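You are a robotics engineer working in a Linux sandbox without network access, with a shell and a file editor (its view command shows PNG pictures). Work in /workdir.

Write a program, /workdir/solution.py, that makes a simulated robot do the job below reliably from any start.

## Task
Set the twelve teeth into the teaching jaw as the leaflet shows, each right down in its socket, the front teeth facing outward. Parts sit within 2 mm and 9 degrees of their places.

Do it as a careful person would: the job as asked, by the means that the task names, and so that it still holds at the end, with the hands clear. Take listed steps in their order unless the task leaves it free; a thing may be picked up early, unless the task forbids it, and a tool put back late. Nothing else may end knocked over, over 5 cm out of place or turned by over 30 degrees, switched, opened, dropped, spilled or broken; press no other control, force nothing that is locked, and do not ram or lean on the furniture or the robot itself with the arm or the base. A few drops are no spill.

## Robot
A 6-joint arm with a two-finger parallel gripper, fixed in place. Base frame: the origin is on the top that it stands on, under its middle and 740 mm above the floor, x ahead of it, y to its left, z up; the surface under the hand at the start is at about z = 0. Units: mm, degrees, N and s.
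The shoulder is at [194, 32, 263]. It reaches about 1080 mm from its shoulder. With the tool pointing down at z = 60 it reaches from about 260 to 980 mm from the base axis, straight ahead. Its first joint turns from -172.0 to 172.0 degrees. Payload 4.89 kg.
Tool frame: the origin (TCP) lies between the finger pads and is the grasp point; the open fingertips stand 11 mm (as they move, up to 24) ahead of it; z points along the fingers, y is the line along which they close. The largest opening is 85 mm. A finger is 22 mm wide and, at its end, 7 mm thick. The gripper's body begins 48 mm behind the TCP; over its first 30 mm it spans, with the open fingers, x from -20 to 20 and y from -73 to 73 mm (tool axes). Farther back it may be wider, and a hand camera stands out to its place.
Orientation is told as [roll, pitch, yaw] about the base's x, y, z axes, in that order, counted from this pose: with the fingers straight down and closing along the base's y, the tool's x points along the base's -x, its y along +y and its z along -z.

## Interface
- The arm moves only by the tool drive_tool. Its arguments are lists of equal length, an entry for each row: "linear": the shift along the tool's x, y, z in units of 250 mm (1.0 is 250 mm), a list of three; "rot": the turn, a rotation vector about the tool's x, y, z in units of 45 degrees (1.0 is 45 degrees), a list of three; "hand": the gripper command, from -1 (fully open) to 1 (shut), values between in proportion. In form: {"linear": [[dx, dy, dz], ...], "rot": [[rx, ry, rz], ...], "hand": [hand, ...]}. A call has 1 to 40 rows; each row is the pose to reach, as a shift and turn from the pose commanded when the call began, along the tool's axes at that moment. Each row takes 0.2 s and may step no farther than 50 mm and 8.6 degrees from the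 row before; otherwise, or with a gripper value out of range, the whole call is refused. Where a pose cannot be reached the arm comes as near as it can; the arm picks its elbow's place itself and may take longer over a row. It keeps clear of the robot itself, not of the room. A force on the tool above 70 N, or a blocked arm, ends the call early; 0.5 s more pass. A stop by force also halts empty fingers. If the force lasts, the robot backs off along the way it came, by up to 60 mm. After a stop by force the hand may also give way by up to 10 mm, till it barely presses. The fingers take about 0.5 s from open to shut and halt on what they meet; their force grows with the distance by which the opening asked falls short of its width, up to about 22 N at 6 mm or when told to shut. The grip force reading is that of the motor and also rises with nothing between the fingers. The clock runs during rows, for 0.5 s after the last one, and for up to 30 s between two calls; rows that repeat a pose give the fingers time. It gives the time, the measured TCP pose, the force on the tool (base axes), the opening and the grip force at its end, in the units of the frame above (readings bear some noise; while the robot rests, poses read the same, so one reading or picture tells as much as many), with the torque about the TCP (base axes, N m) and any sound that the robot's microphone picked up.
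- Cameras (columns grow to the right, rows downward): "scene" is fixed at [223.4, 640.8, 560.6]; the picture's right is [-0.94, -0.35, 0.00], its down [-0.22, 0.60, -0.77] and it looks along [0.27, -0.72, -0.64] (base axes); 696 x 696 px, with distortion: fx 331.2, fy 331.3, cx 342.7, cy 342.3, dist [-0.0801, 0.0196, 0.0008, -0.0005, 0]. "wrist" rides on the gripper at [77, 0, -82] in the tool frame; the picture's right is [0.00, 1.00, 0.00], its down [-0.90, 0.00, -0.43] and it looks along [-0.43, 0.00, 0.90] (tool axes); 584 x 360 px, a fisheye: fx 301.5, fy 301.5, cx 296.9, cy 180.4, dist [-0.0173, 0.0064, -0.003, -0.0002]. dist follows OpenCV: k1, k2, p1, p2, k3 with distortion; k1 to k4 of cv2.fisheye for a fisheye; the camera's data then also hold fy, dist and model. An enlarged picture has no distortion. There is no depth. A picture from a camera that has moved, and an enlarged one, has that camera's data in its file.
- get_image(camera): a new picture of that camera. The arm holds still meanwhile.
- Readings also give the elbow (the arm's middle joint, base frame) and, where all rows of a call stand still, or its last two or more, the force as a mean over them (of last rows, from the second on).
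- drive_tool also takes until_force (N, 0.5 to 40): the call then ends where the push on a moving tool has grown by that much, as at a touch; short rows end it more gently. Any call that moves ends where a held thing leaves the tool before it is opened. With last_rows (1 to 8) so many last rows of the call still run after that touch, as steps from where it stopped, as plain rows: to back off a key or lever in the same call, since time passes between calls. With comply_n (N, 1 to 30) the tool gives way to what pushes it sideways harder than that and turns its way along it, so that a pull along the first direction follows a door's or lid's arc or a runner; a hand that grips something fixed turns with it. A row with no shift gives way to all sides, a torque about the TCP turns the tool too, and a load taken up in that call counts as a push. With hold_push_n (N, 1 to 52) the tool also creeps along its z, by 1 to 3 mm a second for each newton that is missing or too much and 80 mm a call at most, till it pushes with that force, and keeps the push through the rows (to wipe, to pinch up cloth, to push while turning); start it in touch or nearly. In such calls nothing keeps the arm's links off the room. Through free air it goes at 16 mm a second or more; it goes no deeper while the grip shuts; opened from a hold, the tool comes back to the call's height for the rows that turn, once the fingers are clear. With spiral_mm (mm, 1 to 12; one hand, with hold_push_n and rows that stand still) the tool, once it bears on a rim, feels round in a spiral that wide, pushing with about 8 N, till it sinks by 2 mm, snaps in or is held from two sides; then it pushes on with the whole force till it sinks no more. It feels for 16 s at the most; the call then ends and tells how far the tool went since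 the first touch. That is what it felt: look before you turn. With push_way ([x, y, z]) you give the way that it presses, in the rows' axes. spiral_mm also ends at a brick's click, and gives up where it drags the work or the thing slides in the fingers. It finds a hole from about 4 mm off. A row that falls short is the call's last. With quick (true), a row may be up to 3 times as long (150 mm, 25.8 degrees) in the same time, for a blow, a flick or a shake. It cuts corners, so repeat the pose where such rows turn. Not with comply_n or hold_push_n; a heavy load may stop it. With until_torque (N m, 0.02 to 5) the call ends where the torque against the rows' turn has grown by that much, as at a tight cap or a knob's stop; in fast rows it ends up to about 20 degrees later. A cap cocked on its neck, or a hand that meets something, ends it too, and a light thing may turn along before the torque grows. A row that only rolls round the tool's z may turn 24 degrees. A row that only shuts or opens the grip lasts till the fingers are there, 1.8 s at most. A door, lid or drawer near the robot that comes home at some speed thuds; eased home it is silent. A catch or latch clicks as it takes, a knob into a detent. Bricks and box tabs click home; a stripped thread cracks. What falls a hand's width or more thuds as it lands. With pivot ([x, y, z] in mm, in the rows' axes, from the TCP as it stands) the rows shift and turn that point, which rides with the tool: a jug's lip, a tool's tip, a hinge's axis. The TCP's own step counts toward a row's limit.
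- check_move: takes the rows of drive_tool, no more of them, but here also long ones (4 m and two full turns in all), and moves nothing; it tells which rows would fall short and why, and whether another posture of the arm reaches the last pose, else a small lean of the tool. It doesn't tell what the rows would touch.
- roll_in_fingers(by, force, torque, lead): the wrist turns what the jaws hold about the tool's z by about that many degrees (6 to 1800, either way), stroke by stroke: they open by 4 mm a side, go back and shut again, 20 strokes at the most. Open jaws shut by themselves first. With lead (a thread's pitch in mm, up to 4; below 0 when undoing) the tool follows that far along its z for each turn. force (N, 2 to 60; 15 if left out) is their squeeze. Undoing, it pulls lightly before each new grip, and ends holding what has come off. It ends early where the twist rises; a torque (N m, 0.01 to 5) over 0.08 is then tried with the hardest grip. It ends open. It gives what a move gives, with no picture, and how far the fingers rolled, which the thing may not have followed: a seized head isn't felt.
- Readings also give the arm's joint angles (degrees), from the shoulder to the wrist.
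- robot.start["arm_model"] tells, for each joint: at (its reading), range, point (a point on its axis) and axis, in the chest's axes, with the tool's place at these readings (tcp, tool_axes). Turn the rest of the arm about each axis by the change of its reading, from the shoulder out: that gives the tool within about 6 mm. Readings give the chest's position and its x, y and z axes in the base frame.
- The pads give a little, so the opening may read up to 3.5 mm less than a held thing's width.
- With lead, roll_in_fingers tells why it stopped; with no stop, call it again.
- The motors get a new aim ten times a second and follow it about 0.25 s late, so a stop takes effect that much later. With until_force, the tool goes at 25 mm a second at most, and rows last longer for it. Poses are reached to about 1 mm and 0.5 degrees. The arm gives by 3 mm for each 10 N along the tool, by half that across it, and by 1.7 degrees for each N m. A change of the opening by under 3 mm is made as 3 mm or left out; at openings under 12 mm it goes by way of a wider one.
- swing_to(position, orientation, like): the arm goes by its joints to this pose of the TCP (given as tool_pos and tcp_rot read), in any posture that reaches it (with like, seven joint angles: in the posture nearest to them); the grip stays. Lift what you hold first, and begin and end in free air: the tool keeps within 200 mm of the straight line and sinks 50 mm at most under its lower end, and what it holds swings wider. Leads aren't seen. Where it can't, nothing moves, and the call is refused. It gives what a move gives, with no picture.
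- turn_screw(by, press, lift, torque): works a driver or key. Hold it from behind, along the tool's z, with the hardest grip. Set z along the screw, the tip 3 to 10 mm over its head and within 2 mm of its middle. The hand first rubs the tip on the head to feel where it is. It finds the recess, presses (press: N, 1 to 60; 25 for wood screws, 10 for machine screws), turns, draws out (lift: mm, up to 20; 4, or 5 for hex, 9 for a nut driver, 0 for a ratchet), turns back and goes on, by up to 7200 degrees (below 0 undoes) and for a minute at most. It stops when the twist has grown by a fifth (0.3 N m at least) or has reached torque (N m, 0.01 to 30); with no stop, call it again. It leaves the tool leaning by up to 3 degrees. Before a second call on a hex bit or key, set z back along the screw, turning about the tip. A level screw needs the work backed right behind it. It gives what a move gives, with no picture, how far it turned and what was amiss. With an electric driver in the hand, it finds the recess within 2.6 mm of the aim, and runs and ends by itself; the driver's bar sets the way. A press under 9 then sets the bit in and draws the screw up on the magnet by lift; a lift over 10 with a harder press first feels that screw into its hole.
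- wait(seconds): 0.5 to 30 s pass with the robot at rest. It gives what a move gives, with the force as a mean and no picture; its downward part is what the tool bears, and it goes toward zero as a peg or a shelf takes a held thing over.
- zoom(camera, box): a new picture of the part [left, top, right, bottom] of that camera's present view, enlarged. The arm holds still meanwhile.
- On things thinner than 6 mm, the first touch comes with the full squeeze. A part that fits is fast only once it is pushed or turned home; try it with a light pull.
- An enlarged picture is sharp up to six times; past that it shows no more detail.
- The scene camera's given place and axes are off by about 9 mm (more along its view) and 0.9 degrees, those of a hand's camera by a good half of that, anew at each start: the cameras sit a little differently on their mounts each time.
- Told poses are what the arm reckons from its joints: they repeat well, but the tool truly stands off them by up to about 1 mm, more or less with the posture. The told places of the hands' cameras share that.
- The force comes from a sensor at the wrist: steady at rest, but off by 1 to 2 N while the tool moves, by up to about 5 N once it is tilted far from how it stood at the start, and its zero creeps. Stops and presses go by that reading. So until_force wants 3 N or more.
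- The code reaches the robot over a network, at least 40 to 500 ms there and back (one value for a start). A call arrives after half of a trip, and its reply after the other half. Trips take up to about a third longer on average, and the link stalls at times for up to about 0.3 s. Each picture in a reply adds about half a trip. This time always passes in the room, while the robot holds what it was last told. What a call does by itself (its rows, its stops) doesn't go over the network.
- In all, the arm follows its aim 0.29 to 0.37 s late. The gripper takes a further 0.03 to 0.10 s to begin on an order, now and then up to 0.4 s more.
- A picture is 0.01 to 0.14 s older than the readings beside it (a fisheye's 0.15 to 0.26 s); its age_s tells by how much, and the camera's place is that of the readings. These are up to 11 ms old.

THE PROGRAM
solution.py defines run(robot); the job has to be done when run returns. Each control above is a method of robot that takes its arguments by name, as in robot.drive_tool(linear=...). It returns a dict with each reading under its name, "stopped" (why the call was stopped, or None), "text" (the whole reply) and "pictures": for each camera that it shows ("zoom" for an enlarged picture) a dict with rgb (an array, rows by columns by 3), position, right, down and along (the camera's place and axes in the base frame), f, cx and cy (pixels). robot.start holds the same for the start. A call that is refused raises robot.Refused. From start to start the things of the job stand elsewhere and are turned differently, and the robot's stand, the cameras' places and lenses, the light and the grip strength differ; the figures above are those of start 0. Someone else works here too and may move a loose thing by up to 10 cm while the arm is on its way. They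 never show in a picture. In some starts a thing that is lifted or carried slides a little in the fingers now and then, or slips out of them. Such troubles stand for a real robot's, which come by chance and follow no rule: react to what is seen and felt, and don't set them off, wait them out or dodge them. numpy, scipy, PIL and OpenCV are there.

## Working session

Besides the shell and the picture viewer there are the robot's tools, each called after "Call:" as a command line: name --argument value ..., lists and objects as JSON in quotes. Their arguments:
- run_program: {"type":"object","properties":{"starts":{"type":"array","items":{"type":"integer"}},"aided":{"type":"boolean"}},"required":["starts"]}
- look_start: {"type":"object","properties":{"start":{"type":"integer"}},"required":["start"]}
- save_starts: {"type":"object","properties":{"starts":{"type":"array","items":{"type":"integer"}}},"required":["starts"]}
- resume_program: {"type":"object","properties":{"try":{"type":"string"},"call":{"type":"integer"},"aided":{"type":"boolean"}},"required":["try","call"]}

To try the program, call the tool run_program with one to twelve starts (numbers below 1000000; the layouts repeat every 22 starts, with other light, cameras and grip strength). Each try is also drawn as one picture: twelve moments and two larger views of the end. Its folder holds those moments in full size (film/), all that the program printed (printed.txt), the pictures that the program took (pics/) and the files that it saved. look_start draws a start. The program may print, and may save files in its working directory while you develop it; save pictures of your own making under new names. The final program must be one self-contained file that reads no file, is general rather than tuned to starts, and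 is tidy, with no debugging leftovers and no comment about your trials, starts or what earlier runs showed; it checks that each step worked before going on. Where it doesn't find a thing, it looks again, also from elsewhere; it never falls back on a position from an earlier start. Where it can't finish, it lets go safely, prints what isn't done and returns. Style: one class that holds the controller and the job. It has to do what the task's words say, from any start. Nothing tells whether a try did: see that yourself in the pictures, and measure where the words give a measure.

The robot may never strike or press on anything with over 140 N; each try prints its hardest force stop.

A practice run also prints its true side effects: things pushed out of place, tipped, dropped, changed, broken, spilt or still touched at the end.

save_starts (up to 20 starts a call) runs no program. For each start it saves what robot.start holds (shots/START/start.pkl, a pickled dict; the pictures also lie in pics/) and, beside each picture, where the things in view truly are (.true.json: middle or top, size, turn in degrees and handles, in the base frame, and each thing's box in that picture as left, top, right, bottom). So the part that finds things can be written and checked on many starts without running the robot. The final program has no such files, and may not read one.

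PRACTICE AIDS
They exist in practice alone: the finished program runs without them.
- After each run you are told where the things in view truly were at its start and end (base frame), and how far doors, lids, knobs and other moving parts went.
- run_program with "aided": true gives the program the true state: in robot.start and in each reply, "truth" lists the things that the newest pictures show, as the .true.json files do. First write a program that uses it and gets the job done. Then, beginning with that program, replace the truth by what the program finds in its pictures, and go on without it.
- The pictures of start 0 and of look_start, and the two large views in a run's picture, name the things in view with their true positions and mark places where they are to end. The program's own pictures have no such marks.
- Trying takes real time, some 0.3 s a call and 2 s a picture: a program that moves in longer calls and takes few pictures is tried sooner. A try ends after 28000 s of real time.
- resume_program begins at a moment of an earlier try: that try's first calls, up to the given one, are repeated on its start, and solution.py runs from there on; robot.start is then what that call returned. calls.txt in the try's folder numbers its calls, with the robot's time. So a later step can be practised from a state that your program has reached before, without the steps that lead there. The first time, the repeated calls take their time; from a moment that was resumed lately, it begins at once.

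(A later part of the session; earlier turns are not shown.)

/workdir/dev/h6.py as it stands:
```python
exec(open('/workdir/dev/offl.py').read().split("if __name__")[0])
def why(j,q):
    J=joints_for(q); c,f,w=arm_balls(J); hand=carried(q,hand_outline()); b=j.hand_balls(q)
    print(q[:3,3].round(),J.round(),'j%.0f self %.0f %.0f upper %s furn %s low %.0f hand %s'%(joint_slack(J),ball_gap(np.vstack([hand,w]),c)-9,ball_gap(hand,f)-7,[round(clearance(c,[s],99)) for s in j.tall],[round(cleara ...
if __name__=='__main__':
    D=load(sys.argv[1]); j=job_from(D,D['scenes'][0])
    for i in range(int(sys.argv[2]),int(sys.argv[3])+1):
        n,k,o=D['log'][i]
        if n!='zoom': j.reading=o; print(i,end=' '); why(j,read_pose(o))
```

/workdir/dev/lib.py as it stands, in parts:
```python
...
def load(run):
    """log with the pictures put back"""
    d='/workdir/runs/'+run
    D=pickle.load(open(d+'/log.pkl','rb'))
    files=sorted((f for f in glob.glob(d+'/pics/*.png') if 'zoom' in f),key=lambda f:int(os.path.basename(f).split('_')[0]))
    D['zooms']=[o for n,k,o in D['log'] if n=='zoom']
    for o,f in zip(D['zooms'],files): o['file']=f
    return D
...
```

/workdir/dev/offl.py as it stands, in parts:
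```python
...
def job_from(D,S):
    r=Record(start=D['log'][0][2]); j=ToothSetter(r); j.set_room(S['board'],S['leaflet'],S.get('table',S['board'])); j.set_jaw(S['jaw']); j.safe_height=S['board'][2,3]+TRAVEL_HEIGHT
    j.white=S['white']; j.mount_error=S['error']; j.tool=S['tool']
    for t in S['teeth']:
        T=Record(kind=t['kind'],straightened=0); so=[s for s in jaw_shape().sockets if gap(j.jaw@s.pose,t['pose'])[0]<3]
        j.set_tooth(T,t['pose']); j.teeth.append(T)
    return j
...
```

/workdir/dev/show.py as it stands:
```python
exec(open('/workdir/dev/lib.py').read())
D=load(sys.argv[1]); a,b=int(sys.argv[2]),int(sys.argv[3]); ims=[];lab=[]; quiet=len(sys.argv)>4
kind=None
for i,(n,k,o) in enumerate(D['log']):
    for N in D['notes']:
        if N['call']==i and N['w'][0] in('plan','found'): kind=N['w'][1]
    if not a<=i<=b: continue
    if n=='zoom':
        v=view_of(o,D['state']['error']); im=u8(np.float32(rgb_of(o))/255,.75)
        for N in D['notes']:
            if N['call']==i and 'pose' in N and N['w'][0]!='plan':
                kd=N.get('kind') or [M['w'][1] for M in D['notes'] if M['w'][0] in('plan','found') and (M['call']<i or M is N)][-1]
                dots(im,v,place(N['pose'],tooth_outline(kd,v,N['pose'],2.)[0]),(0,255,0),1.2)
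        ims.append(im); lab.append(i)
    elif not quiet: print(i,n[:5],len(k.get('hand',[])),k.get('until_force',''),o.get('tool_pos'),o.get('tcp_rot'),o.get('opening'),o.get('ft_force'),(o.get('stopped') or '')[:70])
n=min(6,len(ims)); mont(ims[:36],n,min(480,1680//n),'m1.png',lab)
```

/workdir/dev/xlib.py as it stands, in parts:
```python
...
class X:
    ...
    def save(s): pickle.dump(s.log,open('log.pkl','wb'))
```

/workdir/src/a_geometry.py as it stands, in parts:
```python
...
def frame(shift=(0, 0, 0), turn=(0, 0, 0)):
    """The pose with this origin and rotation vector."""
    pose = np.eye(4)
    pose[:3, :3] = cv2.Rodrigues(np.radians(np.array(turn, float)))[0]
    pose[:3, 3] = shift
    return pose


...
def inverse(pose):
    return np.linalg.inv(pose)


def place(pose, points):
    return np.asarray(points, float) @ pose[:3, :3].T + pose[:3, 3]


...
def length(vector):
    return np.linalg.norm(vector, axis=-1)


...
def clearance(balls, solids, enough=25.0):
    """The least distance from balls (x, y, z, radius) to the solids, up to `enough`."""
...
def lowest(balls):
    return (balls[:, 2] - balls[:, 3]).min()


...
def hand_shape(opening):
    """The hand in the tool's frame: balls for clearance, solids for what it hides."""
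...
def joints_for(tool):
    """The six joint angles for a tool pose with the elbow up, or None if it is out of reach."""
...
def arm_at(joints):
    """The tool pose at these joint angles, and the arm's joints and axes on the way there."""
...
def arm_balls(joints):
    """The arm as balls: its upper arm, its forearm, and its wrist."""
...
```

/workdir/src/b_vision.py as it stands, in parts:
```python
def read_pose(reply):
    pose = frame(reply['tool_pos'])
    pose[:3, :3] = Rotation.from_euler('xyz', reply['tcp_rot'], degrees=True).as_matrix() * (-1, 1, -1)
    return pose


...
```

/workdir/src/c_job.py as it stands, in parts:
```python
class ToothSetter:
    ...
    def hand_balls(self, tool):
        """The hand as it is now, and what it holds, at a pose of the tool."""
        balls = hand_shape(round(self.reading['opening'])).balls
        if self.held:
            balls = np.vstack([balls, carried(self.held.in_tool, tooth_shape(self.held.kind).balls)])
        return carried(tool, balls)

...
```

View /workdir/runs/032_start200/film.png

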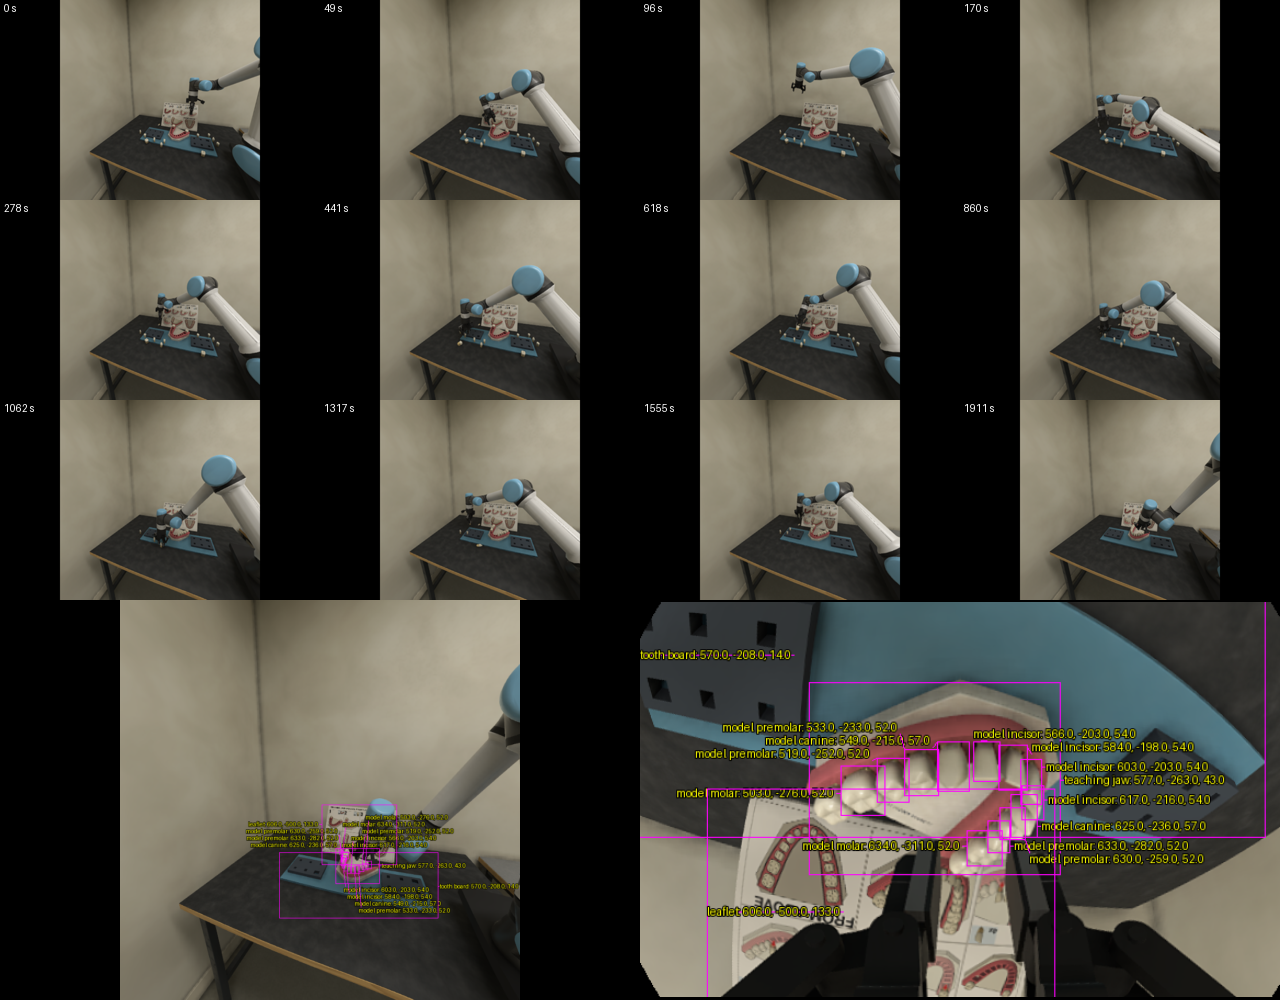

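Call:
run_program --starts '[200,201,202,204,210]' --aided true

```text
start 200: the program ran to its end; ended at 1403 s after 471 calls; force stops 0; side effects: none; picture: runs/033_start200/film.png
truly, at the start (base frame, mm): teaching jaw middle [577.0, -263.0, 43.0], turned 165.0 degrees; model incisor middle [834.0, -385.0, 6.0], turned 44.0 degrees; model incisor middle [647.0, -102.0, 36.0], turned -1.0 degrees; model incisor middle [937.0, -137.0, 24.0], turned 113.0 degrees; model incisor middle [737.0, -83.0, 36.0], turned -3.0 degrees; model canine middle [242.0, -315.0, 27.0], turned 93.0 degrees; model canine middle [659.0, -63.0, 27.0], turned 90.0 degrees; model premolar middle [275.0, -370.0, 22.0], turned -166.0 degrees; model premolar middle [850.0, -97.0, 34.0], turned 130.0 degrees; model premolar middle [213.0, -265.0, 22.0], turned 53.0 degrees; model premolar middle [378.0, -307.0, 34.0], turned 32.0 degrees; model molar middle [801.0, -50.0, 22.0], turned 159.0 degrees; model molar middle [334.0, -110.0, 22.0], turned 90.0 degrees; tooth board middle [570.0, -208.0, 14.0], turned -173.0 degrees; leaflet middle [606.0, -499.0, 133.0], turned -173.0 degrees
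truly, at the end (base frame, mm): teaching jaw middle [577.0, -263.0, 43.0], turned 165.0 degrees; model incisor middle [617.0, -217.0, 54.0], turned 123.0 degrees; model incisor middle [603.0, -204.0, 54.0], turned 152.0 degrees; model incisor middle [584.0, -199.0, 54.0], turned -180.0 degrees; model incisor middle [565.0, -204.0, 54.0], turned -152.0 degrees; model canine middle [548.0, -216.0, 57.0], turned -137.0 degrees; model canine middle [625.0, -236.0, 57.0], turned 107.0 degrees; model premolar middle [519.0, -252.0, 52.0], turned -124.0 degrees; model premolar middle [633.0, -282.0, 52.0], turned -85.0 degrees; model premolar middle [630.0, -259.0, 52.0], turned 99.0 degrees; model premolar middle [533.0, -233.0, 52.0], turned 51.0 degrees; model molar middle [504.0, -277.0, 52.0], turned 59.0 degrees; model molar middle [634.0, -311.0, 52.0], turned 91.0 degrees; tooth board middle [570.0, -208.0, 14.0], turned -173.0 degrees; leaflet middle [606.0, -499.0, 133.0], turned -173.0 degrees
cpu 266 seated 12

start 201: the program ran to its end; ended at 1303 s after 519 calls; force stops 0; side effects: none; picture: runs/033_start201/film.png
truly, at the start (base frame, mm): teaching jaw middle [204.0, -466.0, 43.0], turned -72.0 degrees; model incisor middle [168.0, -269.0, 36.0], turned -84.0 degrees; model incisor middle [401.0, -366.0, 24.0], turned 34.0 degrees; model incisor middle [352.0, -233.0, 36.0], turned 172.0 degrees; model incisor middle [337.0, -279.0, 36.0], turned 0.0 degrees; model canine middle [407.0, -705.0, 9.0], turned -72.0 degrees; model canine middle [322.0, -834.0, 27.0], turned -44.0 degrees; model premolar middle [371.0, -419.0, 34.0], turned -177.0 degrees; model premolar middle [172.0, -231.0, 34.0], turned -80.0 degrees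; model premolar middle [404.0, -539.0, 22.0], turned -133.0 degrees; model premolar middle [138.0, -665.0, 8.0], turned -106.0 degrees; model molar middle [169.0, -88.0, 13.0], turned 34.0 degrees; model molar middle [395.0, -767.0, 22.0], turned 0.0 degrees; tooth board middle [263.0, -459.0, 14.0], turned -89.0 degrees; leaflet middle [544.0, -543.0, 133.0], turned -91.0 degrees
truly, at the end (base frame, mm): teaching jaw middle [204.0, -466.0, 43.0], turned -72.0 degrees; model incisor middle [144.0, -458.0, 54.0], turned -115.0 degrees; model incisor middle [146.0, -495.0, 54.0], turned -58.0 degrees; model incisor middle [140.0, -477.0, 54.0], turned -84.0 degrees; model incisor middle [160.0, -508.0, 54.0], turned -29.0 degrees; model canine middle [156.0, -440.0, 57.0], turned -130.0 degrees; model canine middle [180.0, -516.0, 57.0], turned -14.0 degrees; model premolar middle [226.0, -520.0, 52.0], turned 179.0 degrees; model premolar middle [171.0, -424.0, 52.0], turned -138.0 degrees; model premolar middle [190.0, -409.0, 52.0], turned -142.0 degrees; model premolar middle [203.0, -519.0, 52.0], turned 174.0 degrees; model molar middle [213.0, -392.0, 52.0], turned -146.0 degrees; model molar middle [256.0, -520.0, 52.0], turned -178.0 degrees; tooth board middle [263.0, -459.0, 14.0], turned -89.0 degrees; leaflet middle [544.0, -543.0, 133.0], turned -91.0 degrees
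Trouble: the arm stopped on its way: it fell short.
cpu 99 seated 12

start 202: the program ran to its end; ended at 1615 s after 535 calls; force stops 0; side effects: none; picture: runs/033_start202/film.png
truly, at the start (base frame, mm): teaching jaw middle [576.0, -146.0, 43.0], turned -166.0 degrees; model incisor middle [451.0, 32.0, 24.0], turned -118.0 degrees; model incisor middle [471.0, -10.0, 36.0], turned 82.0 degrees; model incisor middle [852.0, 54.0, 24.0], turned 4.0 degrees; model incisor middle [666.0, 95.0, 6.0], turned -22.0 degrees; model canine middle [209.0, -237.0, 27.0], turned 27.0 degrees; model canine middle [536.0, 36.0, 39.0], turned 67.0 degrees; model premolar middle [641.0, 12.0, 34.0], turned 59.0 degrees; model premolar middle [907.0, -81.0, 22.0], turned -122.0 degrees; model premolar middle [558.0, -23.0, 34.0], turned 178.0 degrees; model premolar middle [188.0, -201.0, 22.0], turned 88.0 degrees; model molar middle [812.0, -108.0, 34.0], turned 84.0 degrees; model molar middle [265.0, -306.0, 13.0], turned 23.0 degrees
truly, at the end (base frame, mm): teaching jaw middle [576.0, -146.0, 43.0], turned -166.0 degrees; model incisor middle [551.0, -86.0, 54.0], turned -150.0 degrees; model incisor middle [537.0, -99.0, 54.0], turned -122.0 degrees; model incisor middle [570.0, -81.0, 54.0], turned -177.0 degrees; model incisor middle [588.0, -87.0, 54.0], turned 151.0 degrees; model canine middle [605.0, -100.0, 57.0], turned 136.0 degrees; model canine middle [528.0, -119.0, 57.0], turned -107.0 degrees; model premolar middle [523.0, -142.0, 52.0], turned -99.0 degrees; model premolar middle [520.0, -165.0, 52.0], turned 85.0 degrees; model premolar middle [634.0, -136.0, 52.0], turned 123.0 degrees; model premolar middle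 [620.0, -116.0, 52.0], turned -52.0 degrees; model molar middle [518.0, -194.0, 52.0], turned -92.0 degrees; model molar middle [650.0, -160.0, 52.0], turned 120.0 degrees; leaflet middle [565.0, -366.0, 133.0], turned -166.0 degrees; tooth board middle [537.0, -77.0, 14.0], turned -166.0 degrees
Trouble: the fingers touched something on their way to a canine.
Trouble: the fingers touched something on their way to a canine.
Trouble: the fingers touched something on their way to a canine.
cpu 67 seated 12

start 204: the program ran to its end; ended at 1370 s after 541 calls; force stops 0; side effects: none; picture: runs/033_start204/film.png
truly, at the start (base frame, mm): teaching jaw middle [146.0, -569.0, 43.0], turned 2.0 degrees; model incisor middle [140.0, -361.0, 36.0], turned -156.0 degrees; model incisor middle [365.0, -543.0, 24.0], turned 7.0 degrees; model incisor middle [412.0, -255.0, 6.0], turned 121.0 degrees; model incisor middle [120.0, -323.0, 36.0], turned 162.0 degrees; model canine middle [378.0, -833.0, 39.0], turned -41.0 degrees; model canine middle [358.0, -495.0, 18.0], turned -178.0 degrees; model premolar middle [388.0, -354.0, 22.0], turned -13.0 degrees; model premolar middle [244.0, -222.0, 8.0], turned 28.0 degrees; model premolar middle [159.0, -712.0, 34.0], turned 71.0 degrees; model premolar middle [347.0, -745.0, 34.0], turned 71.0 degrees; model molar middle [374.0, -228.0, 14.0], turned -178.0 degrees; model molar middle [462.0, -653.0, 14.0], turned 66.0 degrees
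truly, at the end (base frame, mm): teaching jaw middle [146.0, -570.0, 43.0], turned 2.0 degrees; model incisor middle [174.0, -623.0, 54.0], turned 45.0 degrees; model incisor middle [158.0, -633.0, 54.0], turned 17.0 degrees; model incisor middle [121.0, -625.0, 54.0], turned -42.0 degrees; model incisor middle [138.0, -634.0, 54.0], turned -11.0 degrees; model canine middle [186.0, -606.0, 57.0], turned 60.0 degrees; model canine middle [108.0, -609.0, 57.0], turned -56.0 degrees; model premolar middle [205.0, -564.0, 52.0], turned -108.0 degrees; model premolar middle [96.0, -589.0, 52.0], turned -64.0 degrees; model premolar middle [88.0, -567.0, 52.0], turned -69.0 degrees; model premolar middle [197.0, -586.0, 52.0], turned -112.0 degrees; model molar middle [77.0, -539.0, 52.0], turned -72.0 degrees; model molar middle [213.0, -535.0, 52.0], turned 76.0 degrees; tooth board middle [247.0, -568.0, 14.0], turned -85.0 degrees; leaflet middle [536.0, -412.0, 133.0], turned -83.0 degrees
cpu 80 seated 12

start 210: the program ran to its end; ended at 1434 s after 460 calls; force stops 0; side effects: none; picture: runs/033_start210/film.png
truly, at the start (base frame, mm): teaching jaw middle [275.0, 541.0, 43.0], turned 85.0 degrees; model incisor middle [335.0, 221.0, 36.0], turned -174.0 degrees; model incisor middle [127.0, 284.0, 24.0], turned 86.0 degrees; model incisor middle [351.0, 256.0, 36.0], turned -18.0 degrees; model incisor middle [167.0, 399.0, 36.0], turned 60.0 degrees; model canine middle [163.0, 739.0, 13.0], turned 63.0 degrees; model canine middle [104.0, 591.0, 27.0], turned -171.0 degrees; model premolar middle [176.0, 843.0, 23.0], turned -11.0 degrees; model premolar middle [94.0, 231.0, 10.0], turned -89.0 degrees; model premolar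 middle [378.0, 838.0, 35.0], turned -106.0 degrees; model premolar middle [108.0, 681.0, 23.0], turned -3.0 degrees; model molar middle [377.0, 295.0, 22.0], turned -177.0 degrees; model molar middle [369.0, 779.0, 34.0], turned 169.0 degrees; tooth board middle [272.0, 542.0, 14.0], turned 85.0 degrees; leaflet middle [-39.0, 526.0, 133.0], turned 87.0 degrees
truly, at the end (base frame, mm): teaching jaw middle [275.0, 541.0, 43.0], turned 85.0 degrees; model incisor middle [339.0, 545.0, 54.0], turned 98.0 degrees; model incisor middle [331.0, 563.0, 54.0], turned 130.0 degrees; model incisor middle [338.0, 526.0, 54.0], turned 72.0 degrees; model incisor middle [326.0, 510.0, 54.0], turned 42.0 degrees; model canine middle [309.0, 499.0, 57.0], turned 26.0 degrees; model canine middle [316.0, 577.0, 57.0], turned 143.0 degrees; model premolar middle [276.0, 600.0, 53.0], turned 155.0 degrees; model premolar middle [288.0, 489.0, 53.0], turned 18.0 degrees; model premolar middle [265.0, 483.0, 53.0], turned 14.0 degrees; model premolar middle [297.0, 590.0, 53.0], turned -29.0 degrees; model molar middle [249.0, 612.0, 52.0], turned 159.0 degrees; model molar middle [236.0, 477.0, 52.0], turned 11.0 degrees; tooth board middle [272.0, 542.0, 14.0], turned 85.0 degrees; leaflet middle [-39.0, 526.0, 133.0], turned 87.0 degrees
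cpu 140 seated 12
```

```bash
cd /workdir && python3 dev/sum.py 033
```

```text
== 033_start200 calls 472 found 12 plans m12 m12 p10 p10 p10 p10 c21 c16 i20 iT162 i21 i23 iT146 iT147 iT102 i25
   344 check 0.91 (0.88 0.94) (0.52 1.43 0.28) (-1.34 -1.93 -6.11)
   405 check 0.91 (0.90 0.92) (0.54 1.96 -0.38) (-2.45 -1.75 -6.13)
   424 check 0.77 (0.75 0.79) (0.47 1.75 -0.56) (-1.35 -1.64 -3.46)
   443 check 0.89 (0.87 0.90) (-1.28 0.10 0.37) (-0.20 0.19 0.14)
   own: 12 seated, worst 0.6 mm 2.1 deg; truth worst 1.2 mm tilt 0 yaw 2 jaw z 49.8
== 033_start201 calls 520 found 12 plans m12 mT160 mH73 m12 p10 p10 p31 ph114 p33 cT124 c16 ch77 c16 i20 i21 i22 i22
   145 PRINT Trouble: the arm stopped on its way: it fell short.
   285 grip 22.90 23.20 (0.47 0.63) (-0.20 1.30 8.70)
   314 sink (-3.53 2.38 17.90) stopped in row 17: the arm was (-1.00 2.50 -3.50)
   320 sink (-3.57 2.93 18.37) stopped in row 16: the arm was (-1.20 2.80 -3.50)
   own: 12 seated, worst 0.6 mm 2.1 deg; truth worst 1.2 mm tilt 0 yaw 1 jaw z 50.5
== 033_start202 calls 536 found 15 plans mh78 m12 m12 p10 p10 pH56 p10 p10 c16 c22 c27 c38 c40 i20 i21 i24 ih98 i25
   337 PRINT Trouble: the fingers touched something on their way to a canine.
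   361 PRINT Trouble: the fingers touched something on their way to a canine.
   388 PRINT Trouble: the fingers touched something on their way to a canine.
   own: 12 seated, worst 0.8 mm 2.5 deg; truth worst 1.4 mm tilt 0 yaw 3 jaw z 50.2
== 033_start204 calls 542 found 13 plans mT74 m58 m12 m12 m44 p10 p10 p10 pH67 p10 c16 ch61 c16 i20 i38 i24 iT179 ih96 i25
   62 found molar 0.65 0.10 3
   183 check 0.76 (0.79 0.74) (1.74 0.64 0.57) (0.25 1.43 -0.10)
   196 jaw 0.50 176.00 (0.38 0.29 0.00) 0.75
   196 check 0.79 (0.91 0.62) (1.17 -0.37 0.85) (-0.43 -0.69 -0.56)
   223 jaw 0.96 111.00 (-0.43 1.98 0.00) -0.80
   294 nudge (250.15 -238.03 40.02) (257.09 -198.64 40.02) 15.00
   own: 12 seated, worst 0.9 mm 2.3 deg; truth worst 1.3 mm tilt 0 yaw 2 jaw z 49.8
== 033_start210 calls 461 found 12 plans m12 m12 p10 p10 pT142 p10 pH76 p10 c16 cT275 cH82 c16 i20 i20 i40 i22
   414 jaw 0.54 134.00 (0.19 0.09 0.00) 0.08
   own: 12 seated, worst 0.5 mm 2.6 deg; truth worst 1.2 mm tilt 0 yaw 2 jaw z 50.2
```

```bash
cd /workdir && python3 - <<'E'
exec(open('/workdir/dev/h6.py').read().split("\nif __name__")[0])
import re
for r,cs in (('033_start201',(145,285,313,314,315,320,326,327)),('033_start202',(336,360,387))):
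    D=load(r); j=job_from(D,D['scenes'][0])
    for i in cs:
        n,k,o=D['log'][i]
        if n=='zoom': continue
        j.reading=o; print(r,i,o['ft_force'],o['ft_torque'],o['stopped'],re.findall('out of reach.*',o['text'])); why(j,read_pose(o))
E
awk '$1>=300 && $1<=335' runs/033_start201/notes.txt | cut -c1-120; python3 dev/show.py 033_start201 303 333 q
```

```text
033_start201 145 [-1.1, -0.7, 0.4] [0.1, -0.17, 0.01] None ["out of reach, approached as far as the arm can: row 8 (row 8: the arm would meet the robot's body; short by 4.0 mm and 4.0 degrees)"]
[ 192. -226.  106.] [-104.  -14.  159.  136.   78.   57.] j2 self 10 108 upper [99, 99, 99, 99] furn [32, 68, 97, 99, 99, 99, 99, 99, 99, 99] low 1 hand [99, 99, 14, 63, 99, 79, 91, 99, 99, 99]
033_start201 285 [-0.2, 1.3, 8.7] [0.23, -0.06, -0.05] None []
[ 174. -241.   61.] [-92.   6. 154. 150.  93. 169.] j3 self 41 93 upper [99, 99, 99, 99] furn [45, 80, 64, 99, 99, 99, 99, 99, 99, 99] low -55 hand [99, 99, 3, 7, 99, 23, 35, 99, 99, 99]
033_start201 314 [-1.0, 2.5, -3.5] [-0.61, -0.07, 0.22] stopped in row 17: the arm was blocked (forearm on something outside); the commanded pose is now the measured one []
[ 299. -602.   76.] [-76.  50. 120. 221. 101.   7.] j41 self 183 83 upper [99, 99, 99, 99] furn [99, 99, 99, 62, 99, 78, 90, 99, 99, 99] low -41 hand [99, 99, 99, 99, 24, 37, 49, 99, 99, 99]
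033_start201 315 [-0.9, 2.8, -3.8] [-0.69, -0.05, 0.19] None []
[ 300. -600.  152.] [-76.  39. 122. 212. 101.   7.] j39 self 197 83 upper [99, 99, 99, 99] furn [99, 99, 99, 99, 99, 99, 99, 99, 99, 99] low 35 hand [99, 99, 99, 99, 99, 99, 99, 99, 99, 99]
033_start201 320 [-1.2, 2.8, -3.5] [-0.63, -0.08, 0.21] stopped in row 16: the arm was blocked (forearm on something outside); the commanded pose is now the measured one []
[ 299. -602.   77.] [-76.  50. 120. 222. 101.   8.] j41 self 183 84 upper [99, 99, 99, 99] furn [99, 99, 99, 61, 99, 77, 89, 99, 99, 99] low -41 hand [99, 99, 99, 99, 25, 37, 49, 99, 99, 99]
033_start201 326 [-0.3, -0.5, -0.2] [0.1, -0.03, 0.01] None []
[ 127. -643.  140.] [-100.   32.   95.  124.   80.  -86.] j66 self 240 107 upper [99, 99, 99, 99] furn [25, 99, 99, 99, 99, 99, 99, 99, 99, 99] low 22 hand [99, 99, 99, 99, 99, 99, 99, 99, 99, 99]
033_start201 327 [-1.0, 1.2, -0.7] [-0.03, -0.16, -0.12] None []
[ -11. -676.  135.] [-117.   57.   54.   65.   63. -158.] j14 self 239 123 upper [99, 99, 99, 99] furn [52, 99, 99, 99, 99, 99, 99, 99, 99, 99] low 18 hand [99, 99, 99, 99, 99, 99, 99, 99, 99, 99]
033_start202 336 [0.4, -0.2, 0.6] [0.03, 0.03, -0.01] None ["out of reach, approached as far as the arm can: row 15 (row 15: the arm would meet the robot's body; short by 4.0 mm and 0.0 degrees)"]
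[ 209. -237.   53.] [ -86.   11.  160.  171.   90. -112.] j1 self 0 95 upper [99, 99, 99, 99] furn [61, 39, 65, 99, 99, 99, 99, 99, 99, 99] low -61 hand [99, 99, 20, 99, 37, 21, 29, 99, 99, 99]
033_start202 360 [0.0, 0.9, 0.1] [-0.12, 0.0, 0.0] None ["out of reach, approached as far as the arm can: row 15 (row 15: the arm would meet the robot's body; short by 3.0 mm and 0.0 degrees)"]
[ 208. -237.   51.] [-87.  11. 160. 171.  90.  66.] j1 self -2 96 upper [99, 99, 99, 99] furn [59, 37, 62, 99, 99, 99, 99, 99, 99, 99] low -62 hand [99, 99, 18, 99, 38, 20, 28, 99, 99, 99]
033_start202 387 [0.1, -0.8, -0.4] [0.13, 0.01, 0.0] None ["out of reach, approached as far as the arm can: row 15 (row 15: the arm would meet the robot's body; short by 4.0 mm and 0.0 degrees)"]
[ 210. -237.   52.] [ -86.   11.  160.  172.   90. -112.] j1 self -2 96 upper [99, 99, 99, 99] furn [61, 37, 64, 99, 99, 99, 99, 99, 99, 99] low -61 hand [99, 99, 20, 99, 37, 20, 29, 99, 99, 99]
301 jaw 0.87 148.00 (-0.18 0.00 -0.00) 0.04
301 check 0.79 (0.79 0.79) (-0.37 -0.00 0.14) (0.56 0.69 0.42)
301 plan premolar 113.65 11 23.20 28.20 30.95
304 hover premolar 0.71 0.30 0.85 117.00
307 grip 23.10 23.20 (0.60 0.11) (-0.90 -0.60 0.70)
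311 slid 0.71 (0.73 1.33)
311 held 0.61 0.61 97.00 (-0.01 -0.49 -0.20) (0.18 0.09 0.20)
311 hole 0.85 202.00 (0.62 -0.12 -0.00)
313 slid 0.65 (0.58 1.84)
313 held 0.65 0.65 60.00 (0.05 -0.06 -0.57) (1.14 1.35 0.52)
314 sink (-3.53 2.38 17.90) stopped in row 17: the arm was (-1.00 2.50 -3.50)
317 slid 0.67 (0.17 1.49)
317 held 0.65 0.65 94.00 (0.01 -0.07 0.06) (-0.20 0.00 0.09)
317 hole 0.77 202.00 (0.27 0.19 -0.00)
319 slid 0.63 (0.31 1.16)
319 held 0.60 0.60 51.00 (0.00 0.12 0.01) (-0.16 0.01 -0.02)
320 sink (-3.57 2.93 18.37) stopped in row 16: the arm was (-1.20 2.80 -3.50)
323 slid 0.68 (0.25 1.73)
323 held 0.69 0.69 96.00 (0.02 0.15 0.04) (0.09 0.02 -0.07)
323 hole 0.76 202.00 (0.40 0.16 -0.00)
325 slid 0.68 (0.16 1.03)
325 held 0.66 0.66 95.00 (0.01 -0.06 0.07) (0.04 0.02 0.07)
325 hole 0.83 202.00 (0.60 -0.00 -0.00)
328 slid 0.74 (0.39 2.32)
328 held 0.69 0.69 95.00 (0.02 -0.08 0.19) (0.11 0.01 0.03)
330 sink (0.21 -0.08 -0.72) stopped in row 17: the force o (-1.20 1.10 0.10)
```

View /workdir/m1.png

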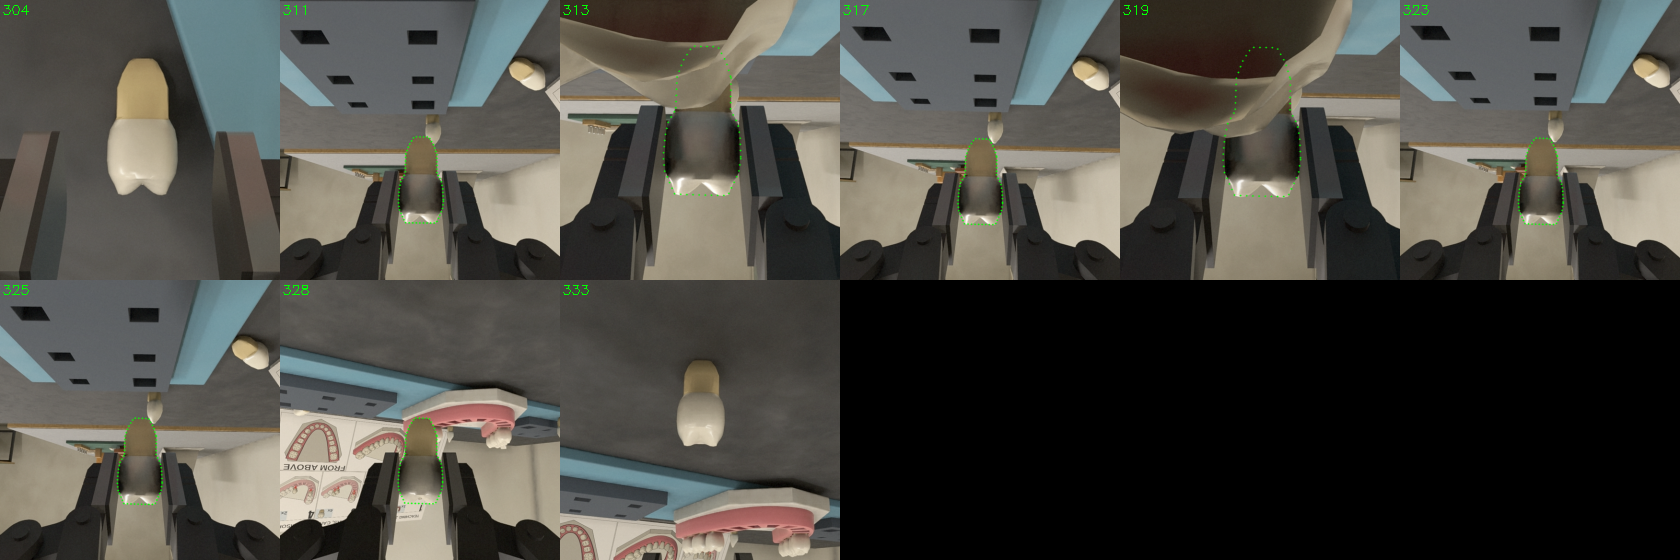

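```bash
cd /workdir && python3 - <<'E'
exec(open('/workdir/dev/h6.py').read().split("\nif __name")[0])
D=load('033_start201'); j=job_from(D,D['scenes'][7])
for i in (312,314):
    o=D['log'][i][2]; q=read_pose(o); J=joints_for(q); A=arm_at(J); c,f,w=arm_balls(J); j.reading=o; h=j.hand_balls(q)
    print(i,'wrist',A.wrist,'hand',A.hand,'cam',place(q,(77,0,-82)),'low',lowest(f),lowest(w), o['joint angles'])
    for name,S in [('jaw%d'%k,[s]) for k,s in enumerate(j.jaw_solids)]+[(t.kind+str(t.pose[:2,3].round()),t.solids) for t in j.teeth]:
        v=[clearance(b,S,99) for b in (f,w,h)]
        if min(v)<30: print('  ',name,np.round(v), hand_shape(23).balls[np.argmin([clearance(b[None],S,99) for b in h])])
for i in (311,314,316,320,323):
    print(i,[(t['name'][-6:],t['centre'],t['yaw'],t['tilt']) for t in D['log'][i][2].get('truth') or []])
print(D['log'][314][2]['text'])
E
```

```text
312 wrist [ 152.59 -386.75  164.98] hand [ 297.99 -418.54  241.18] cam [ 298.94 -492.45   79.73] low 118.98253500947186 107.55320854253341 [-76.6, 47.9, 0.0, 120.0, 217.5, 99.5, 7.7]
   jaw0 [99. 82. 27.] [  84.   -6. -103.   24.]
   jaw12 [99. 82. 21.] [  84.    6. -103.   24.]
   jaw14 [99. 59. 13.] [  84.   -6. -103.   24.]
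   molar[ 256. -520.] [99. 65. 25.] [  84.   -6. -103.   24.]
314 wrist [ 154.62 -382.47  147.73] hand [ 299.79 -411.29  225.52] cam [ 297.21 -489.78   66.27] low 101.73263842643178 90.06417482909848 [-76.1, 50.4, 0.0, 119.8, 221.3, 101.1, 7.2]
   jaw0 [99. 68. 19.] [  84.   -6. -103.   24.]
   jaw12 [99. 68. 13.] [  84.    6. -103.   24.]
   jaw14 [99. 46.  9.] [  84.   -6. -103.   24.]
   jaw15 [60. 28. 68.] [  84.   -6. -103.   24.]
   jaw16 [71. 60. 19.] [  84.    6. -103.   24.]
   molar[ 256. -520.] [99. 53. 22.] [  84.   -6. -103.   24.]
311 [('ng jaw', [204.0, -466.0, 43.0], -72.0, 0), ('ncisor', [168.0, -269.0, 36.0], -84.0, 0), ('ncisor', [401.0, -366.0, 24.0], 34.0, 0), ('ncisor', [352.0, -233.0, 36.0], 172.0, 0), ('ncisor', [337.0, -279.0, 36.0], 0.0, 0), ('canine', [407.0, -705.0, 9.0], -72.0, 81), ('canine', [322.0, -834.0, 27.0], -44.0, 0), ('emolar', [226.0, -520.0, 52.0], 179.0, 0), ('emolar', [171.0, -424.0, 52.0], -138.0, 0), ('emolar', [190.0, -409.0, 52.0], -142.0, 0), ('emolar', [302.0, -625.0, 115.0], -89.0, 1), (' molar', [213.0, -391.0, 52.0], -146.0, 0), (' molar', [256.0, -520.0, 52.0], -178.0, 0), (' board', [263.0, -459.0, 14.0], -89.0, 0), ('eaflet', [544.0, -543.0, 133.0], -91.0, 0)]
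314 [('ng jaw', [204.0, -466.0, 43.0], -72.0, 0), ('ncisor', [168.0, -269.0, 36.0], -84.0, 0), ('ncisor', [401.0, -366.0, 24.0], 34.0, 0), ('ncisor', [352.0, -233.0, 36.0], 172.0, 0), ('ncisor', [337.0, -279.0, 36.0], 0.0, 0), ('canine', [407.0, -705.0, 9.0], -72.0, 81), ('canine', [322.0, -834.0, 27.0], -44.0, 0), ('emolar', [226.0, -520.0, 52.0], 179.0, 0), ('emolar', [171.0, -424.0, 52.0], -138.0, 0), ('emolar', [190.0, -409.0, 52.0], -142.0, 0), ('emolar', [299.0, -623.0, 58.0], -89.0, 3), (' molar', [213.0, -392.0, 52.0], -146.0, 0), (' molar', [256.0, -520.0, 52.0], -178.0, 0), (' board', [263.0, -459.0, 14.0], -89.0, 0), ('eaflet', [544.0, -543.0, 133.0], -91.0, 0)]
316 [('ng jaw', [204.0, -466.0, 43.0], -72.0, 0), ('ncisor', [168.0, -269.0, 36.0], -84.0, 0), ('ncisor', [401.0, -366.0, 24.0], 34.0, 0), ('ncisor', [352.0, -233.0, 36.0], 172.0, 0), ('ncisor', [337.0, -279.0, 36.0], 0.0, 0), ('canine', [407.0, -705.0, 9.0], -72.0, 81), ('canine', [322.0, -834.0, 27.0], -44.0, 0), ('emolar', [226.0, -520.0, 52.0], 179.0, 0), ('emolar', [171.0, -424.0, 52.0], -138.0, 0), ('emolar', [190.0, -409.0, 52.0], -142.0, 0), ('emolar', [303.0, -625.0, 116.0], -89.0, 2), (' molar', [213.0, -392.0, 52.0], -146.0, 0), (' molar', [256.0, -520.0, 52.0], -178.0, 0), (' board', [263.0, -459.0, 14.0], -89.0, 0), ('eaflet', [544.0, -543.0, 133.0], -91.0, 0)]
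320 [('ng jaw', [204.0, -466.0, 43.0], -72.0, 0), ('ncisor', [168.0, -269.0, 36.0], -84.0, 0), ('ncisor', [401.0, -366.0, 24.0], 34.0, 0), ('ncisor', [352.0, -233.0, 36.0], 172.0, 0), ('ncisor', [337.0, -279.0, 36.0], 0.0, 0), ('canine', [407.0, -705.0, 9.0], -72.0, 81), ('canine', [322.0, -834.0, 27.0], -44.0, 0), ('emolar', [226.0, -520.0, 52.0], 179.0, 0), ('emolar', [171.0, -424.0, 52.0], -138.0, 0), ('emolar', [190.0, -409.0, 52.0], -142.0, 0), ('emolar', [299.0, -623.0, 58.0], -89.0, 3), (' molar', [213.0, -392.0, 52.0], -146.0, 0), (' molar', [256.0, -520.0, 52.0], -178.0, 0), (' board', [263.0, -459.0, 14.0], -89.0, 0), ('eaflet', [544.0, -543.0, 133.0], -91.0, 0)]
323 [('ng jaw', [204.0, -466.0, 43.0], -72.0, 0), ('ncisor', [168.0, -269.0, 36.0], -84.0, 0), ('ncisor', [401.0, -366.0, 24.0], 34.0, 0), ('ncisor', [352.0, -233.0, 36.0], 172.0, 0), ('ncisor', [337.0, -279.0, 36.0], 0.0, 0), ('canine', [407.0, -705.0, 9.0], -72.0, 81), ('canine', [322.0, -834.0, 27.0], -44.0, 0), ('emolar', [226.0, -520.0, 52.0], 179.0, 0), ('emolar', [171.0, -424.0, 52.0], -138.0, 0), ('emolar', [190.0, -409.0, 52.0], -142.0, 0), ('emolar', [302.0, -626.0, 116.0], -89.0, 2), (' molar', [213.0, -392.0, 52.0], -146.0, 0), (' molar', [256.0, -520.0, 52.0], -178.0, 0), (' board', [263.0, -459.0, 14.0], -89.0, 0), ('eaflet', [544.0, -543.0, 133.0], -91.0, 0)]
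time_s: 784.0
tool_pos: [298.9, -601.8, 76.3]
tcp_rot: [-2.1, -51.9, -87.6]
ft_force: [-1.0, 2.5, -3.5]
ft_torque: [-0.61, -0.07, 0.22]
opening: 23.1
grasp_force: 36.8
joint angles: [-76.1, 50.4, 0.0, 119.8, 221.3, 101.1, 7.2]
elbow: [144.9, -316.0, 534.0]
joints allow a turn about the tool's z of: [160.0, -180.0]
the forearm leant on something, up to 79 N
chest position: [0.0, -0.1, 263.2]
chest axes: [[1.0, 0.0, 0.0], [0.0, 1.0, 0.0], [0.0, 0.0, 1.0]]
hardest press of base, trunk or arm so far: 78 N
stops so far: 1
stopped in row 17: the arm was blocked (forearm on something outside); the commanded pose is now the measured one
```

```bash
cd /workdir && python3 - <<'E'
exec(open('/workdir/dev/h6.py').read().split("\nif __name")[0])
import re
D=load('033_start201')
for a,i in ((312,314),(318,320)):
    T=read_pose(D['log'][a][2]); n,k,o=D['log'][i]
    for r in (0,4,6,8,10,12,16,len(k['rot'])-1):
        q=T@frame(np.array(k['linear'][r])*250,np.array(k['rot'][r])*45); print(r,q[:3,3],joints_for(q))
    print('got',o['tool_pos'],joints_for(read_pose(o)))
for d in sorted(glob.glob('/workdir/runs/0[123]*')):
    try: D=pickle.load(open(d+'/log.pkl','rb'))
    except Exception: continue
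    if not isinstance(D,dict): continue
    for i,(n,k,o) in enumerate(D['log']):
        m=re.findall('.*leant.*|.*brush.*|.*touched.*',o.get('text',''))
        if m: print(d[-12:],i,m,o.get('tool_pos'),o.get('tcp_rot'))
E
```

```text
0 [ 301.62 -604.64   84.82] [-76.44  48.22 119.88 217.86  99.73   7.64]
4 [ 302.08 -604.38   77.72] [-76.05  49.7  119.42 219.37 100.66   7.56]
6 [ 302.32 -604.25   74.17] [-75.86  50.44 119.17 220.11 101.12   7.52]
8 [ 302.43 -604.18   70.55] [-75.76  51.09 118.96 220.67 101.35   7.5 ]
10 [ 302.43 -604.18   66.85] [-75.76  51.66 118.79 221.06 101.35   7.5 ]
12 [ 302.43 -604.18   63.15] [-75.76  52.22 118.61 221.44 101.35   7.5 ]
16 [ 302.43 -604.18   57.6 ] [-75.76  53.06 118.32 222.   101.35   7.5 ]
16 [ 302.43 -604.18   57.6 ] [-75.76  53.06 118.32 222.   101.35   7.5 ]
got [298.9, -601.8, 76.3] [-76.1   50.38 119.84 221.28 101.11   7.2 ]
0 [ 301.81 -604.15   84.05] [-75.97  48.91 119.69 219.09 100.93   7.68]
4 [ 302.25 -604.34   76.23] [-75.91  50.19 119.29 220.09 100.99   7.68]
6 [ 302.47 -604.43   72.33] [-75.88  50.83 119.08 220.57 101.02   7.68]
8 [ 302.47 -604.43   68.63] [-75.88  51.39 118.9  220.96 101.02   7.68]
10 [ 302.47 -604.43   64.93] [-75.88  51.95 118.72 221.34 101.02   7.68]
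12 [ 302.47 -604.43   61.23] [-75.88  52.51 118.54 221.72 101.02   7.68]Traceback (most recent call last):
  File "<stdin>", line 7, in <module>
IndexError: list index out of range
```

```bash
cd /workdir && python3 - <<'E'
exec(open('/workdir/dev/h6.py').read().split("\nif __name")[0])
import re
D=load('033_start201'); j=job_from(D,D['scenes'][7]); q=read_pose(D['log'][314][2])
P=place(inverse(q),j.jaw_solids[14].corners); print(P.min(0),P.max(0)); print(P[np.argsort(length(P-(84,0,-103)))[:3]]); print('lens',(j.mount@j.mount_error)[:3,3])
C=place(inverse(q@j.mount),j.jaw_solids[14].corners); print('in cam',C[np.argsort(C[:,2])[:3]])
for d in sorted(glob.glob('/workdir/runs/0[123]*')):
    try: D=pickle.load(open(d+'/log.pkl','rb'))
    except Exception: continue
    if not isinstance(D,dict): continue
    for i,(n,k,o) in enumerate(D['log']):
        m=re.findall('.*leant.*|.*brush.*|.*touched.*',o.get('text',''))
        if m: print(d[-12:],i,m[0][:70],o.get('tool_pos'),o.get('tcp_rot'))
E
ls runs/033_start201/film | head -20; python3 -c "
from PIL import Image;import glob
print(Image.open(sorted(glob.glob('/workdir/runs/033_start201/film/*.png'))[0]).size)"
```

```text
[ 47.67 -24.88 -72.74] [ 79.41   7.51 -40.84]
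[[ 68.39  -4.49 -71.88]
 [ 68.09  -1.4  -71.61]
 [ 71.92  -4.36 -69.74]]
lens [ 79.42   0.81 -81.01]
in cam [[-4.78  3.51 12.13]
 [-9.94  3.43 12.26]
 [-1.69  3.66 12.51]]
s/010_start3 9 the wrist leant on something, up to 71 N [562.3, 68.6, 434.1] [4.1, 18.1, 21.0]
s/011_start3 29 the upper arm leant on something, up to 16 N [296.9, -152.0, 253.8] [0.3, -15.9, -179.9]
s/014_start3 29 the upper arm leant on something, up to 19 N [296.8, -151.9, 253.7] [0.4, -15.6, -179.8]
s/014_start3 31 the upper arm leant on something, up to 17 N [218.4, -415.2, 303.3] [-15.4, 16.1, -123.5]
s/014_start3 252 the upper arm leant on something, up to 59 N [292.1, -154.0, 254.7] [-0.2, -16.1, -179.8]
s/014_start3 253 the upper arm leant on something, up to 61 N [293.4, -152.3, 252.9] [-0.2, -15.9, -179.4]
s/014_start3 255 the upper arm leant on something, up to 75 N [293.6, -152.6, 253.0] [-0.2, -15.9, -179.4]
/027_start63 303 the forearm leant on something, up to 22 N [502.0, -674.8, 28.8] [1.8, 45.7, 76.9]
/027_start63 304 the forearm leant on something, up to 14 N [501.5, -672.3, 120.0] [2.1, 45.6, 77.0]
033_start201 314 the forearm leant on something, up to 79 N [298.9, -601.8, 76.3] [-2.1, -51.9, -87.6]
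033_start201 320 the forearm leant on something, up to 79 N [298.9, -601.5, 76.7] [-1.1, -52.1, -88.4]
00_0s.png
01_39s.png
02_79s.png
03_143s.png
04_204s.png
05_293s.png
06_408s.png
07_592s.png
08_772s.png
09_962s.png
10_1128s.png
11_1303s.png
(640, 400)
```

```bash
cd /workdir && python3 - <<'E'
exec(open('/workdir/dev/h6.py').read().split("\nif __name")[0])
D=load('027_start63'); k=sum(n['w'][0]=='plan' and n['call']<303 for n in D['notes'])-1; j=job_from(D,D['scenes'][k])
for i in range(299,306):
    n,k,o=D['log'][i]
    if n=='zoom': continue
    q=read_pose(o); J=joints_for(q); A=arm_at(J); c,f,w=arm_balls(J); j.reading=o; h=j.hand_balls(q); why(j,q)
    print(i,len(k['rot']),o['opening'],o['ft_force'],'elbow',A.elbow,'wrist',A.wrist,'hand',A.hand,'cam',place(q,(77,0,-82)),'low %.0f %.0f'%(lowest(f),lowest(w)))
print(place(inverse(j.table),[A.elbow,A.wrist,A.hand]))
E
python3 -c "
from PIL import Image
a=Image.open('/workdir/runs/033_start201/film/08_772s.png'); b=Image.open('/workdir/runs/033_start201/film/07_592s.png'); o=Image.new('RGB',(1280,400)); o.paste(a,(0,0)); o.paste(b,(640,0)); o.resize((1920,600),Image.LANCZOS).save('/workdir/m1.png')"
```

```text
[ 501. -674.  118.] [ -57.   53.   83.  170.  122. -143.] j29 self 250 49 upper [99, 99, 99, 99] furn [99, 99, 99, 99, 99, 99, 99, 99, 99, 99] low 3 hand [99, 99, 99, 87, 99, 82, 93, 99, 99, 99]
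299 3 28.4 [2.6, 0.6, -1.3] elbow [ 244.45 -285.35  518.3 ] wrist [ 391.1  -512.23  234.25] hand [ 549.1  -509.81  288.9 ] cam [ 504.88 -671.38  230.  ] low 188 173
[ 502. -674.   27.] [ -57.   63.   81.  177.  123. -143.] j29 self 252 49 upper [99, 99, 99, 99] furn [99, 99, 99, 95, 99, 84, 82, 99, 99, 99] low -88 hand [99, 99, 99, 47, 99, 4, 2, 99, 99, 99]
301 20 28.4 [2.5, 0.6, -1.1] elbow [ 265.77 -316.78  457.77] wrist [ 392.06 -511.21  141.69] hand [ 549.85 -508.12  196.93] cam [ 505.79 -670.15  139.18] low 96 82
[ 502. -674.   27.] [ -57.   63.   81.  177.  123. -143.] j29 self 252 49 upper [99, 99, 99, 99] furn [99, 99, 99, 95, 99, 84, 82, 99, 99, 99] low -88 hand [99, 99, 99, 47, 99, 4, 2, 99, 99, 99]
302 3 28.4 [2.6, 0.7, -1.3] elbow [ 265.77 -316.78  457.77] wrist [ 392.06 -511.21  141.69] hand [ 549.85 -508.12  196.93] cam [ 505.79 -670.15  139.18] low 96 82
[ 502. -675.   29.] [ -57.   63.   81.  178.  122. -143.] j29 self 252 49 upper [99, 99, 99, 99] furn [99, 99, 99, 95, 99, 84, 83, 99, 99, 99] low -86 hand [99, 99, 99, 52, 99, 8, 4, 99, 99, 99]
303 3 17.2 [2.7, 0.6, -1.3] elbow [ 265.33 -317.    457.88] wrist [ 391.2  -511.33  141.56] hand [ 548.64 -507.92  197.73] cam [ 505.61 -670.63  141.15] low 96 83
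[ 502. -672.  120.] [ -57.   53.   84.  171.  123. -143.] j29 self 250 49 upper [99, 99, 99, 99] furn [99, 99, 99, 99, 99, 99, 99, 99, 99, 99] low 5 hand [99, 99, 99, 92, 99, 84, 95, 99, 99, 99]
304 13 17.2 [2.5, 0.5, -2.0] elbow [ 244.97 -284.32  519.07] wrist [ 391.4  -509.41  233.48] hand [ 549.01 -505.94  289.2 ] cam [ 505.48 -668.42  232.35] low 187 174
[ 439. -708.  140.] [-67.  47.  90. 175. 105. -50.] j58 self 252 55 upper [99, 99, 99, 99] furn [99, 99, 99, 99, 99, 99, 99, 99, 99, 99] low 20 hand [99, 99, 99, 82, 99, 98, 99, 99, 99, 99]
305 20 17.2 [2.2, 0.7, -0.6] elbow [ 181.56 -286.8   552.13] wrist [ 285.52 -532.06  264.55] hand [ 439.86 -552.83  325.39] cam [ 368.12 -632.64  183.93] low 219 204
[[ 211.24   85.64  552.22]
 [ -48.73   27.56  264.64]
 [ -96.97 -120.52  325.48]]
```

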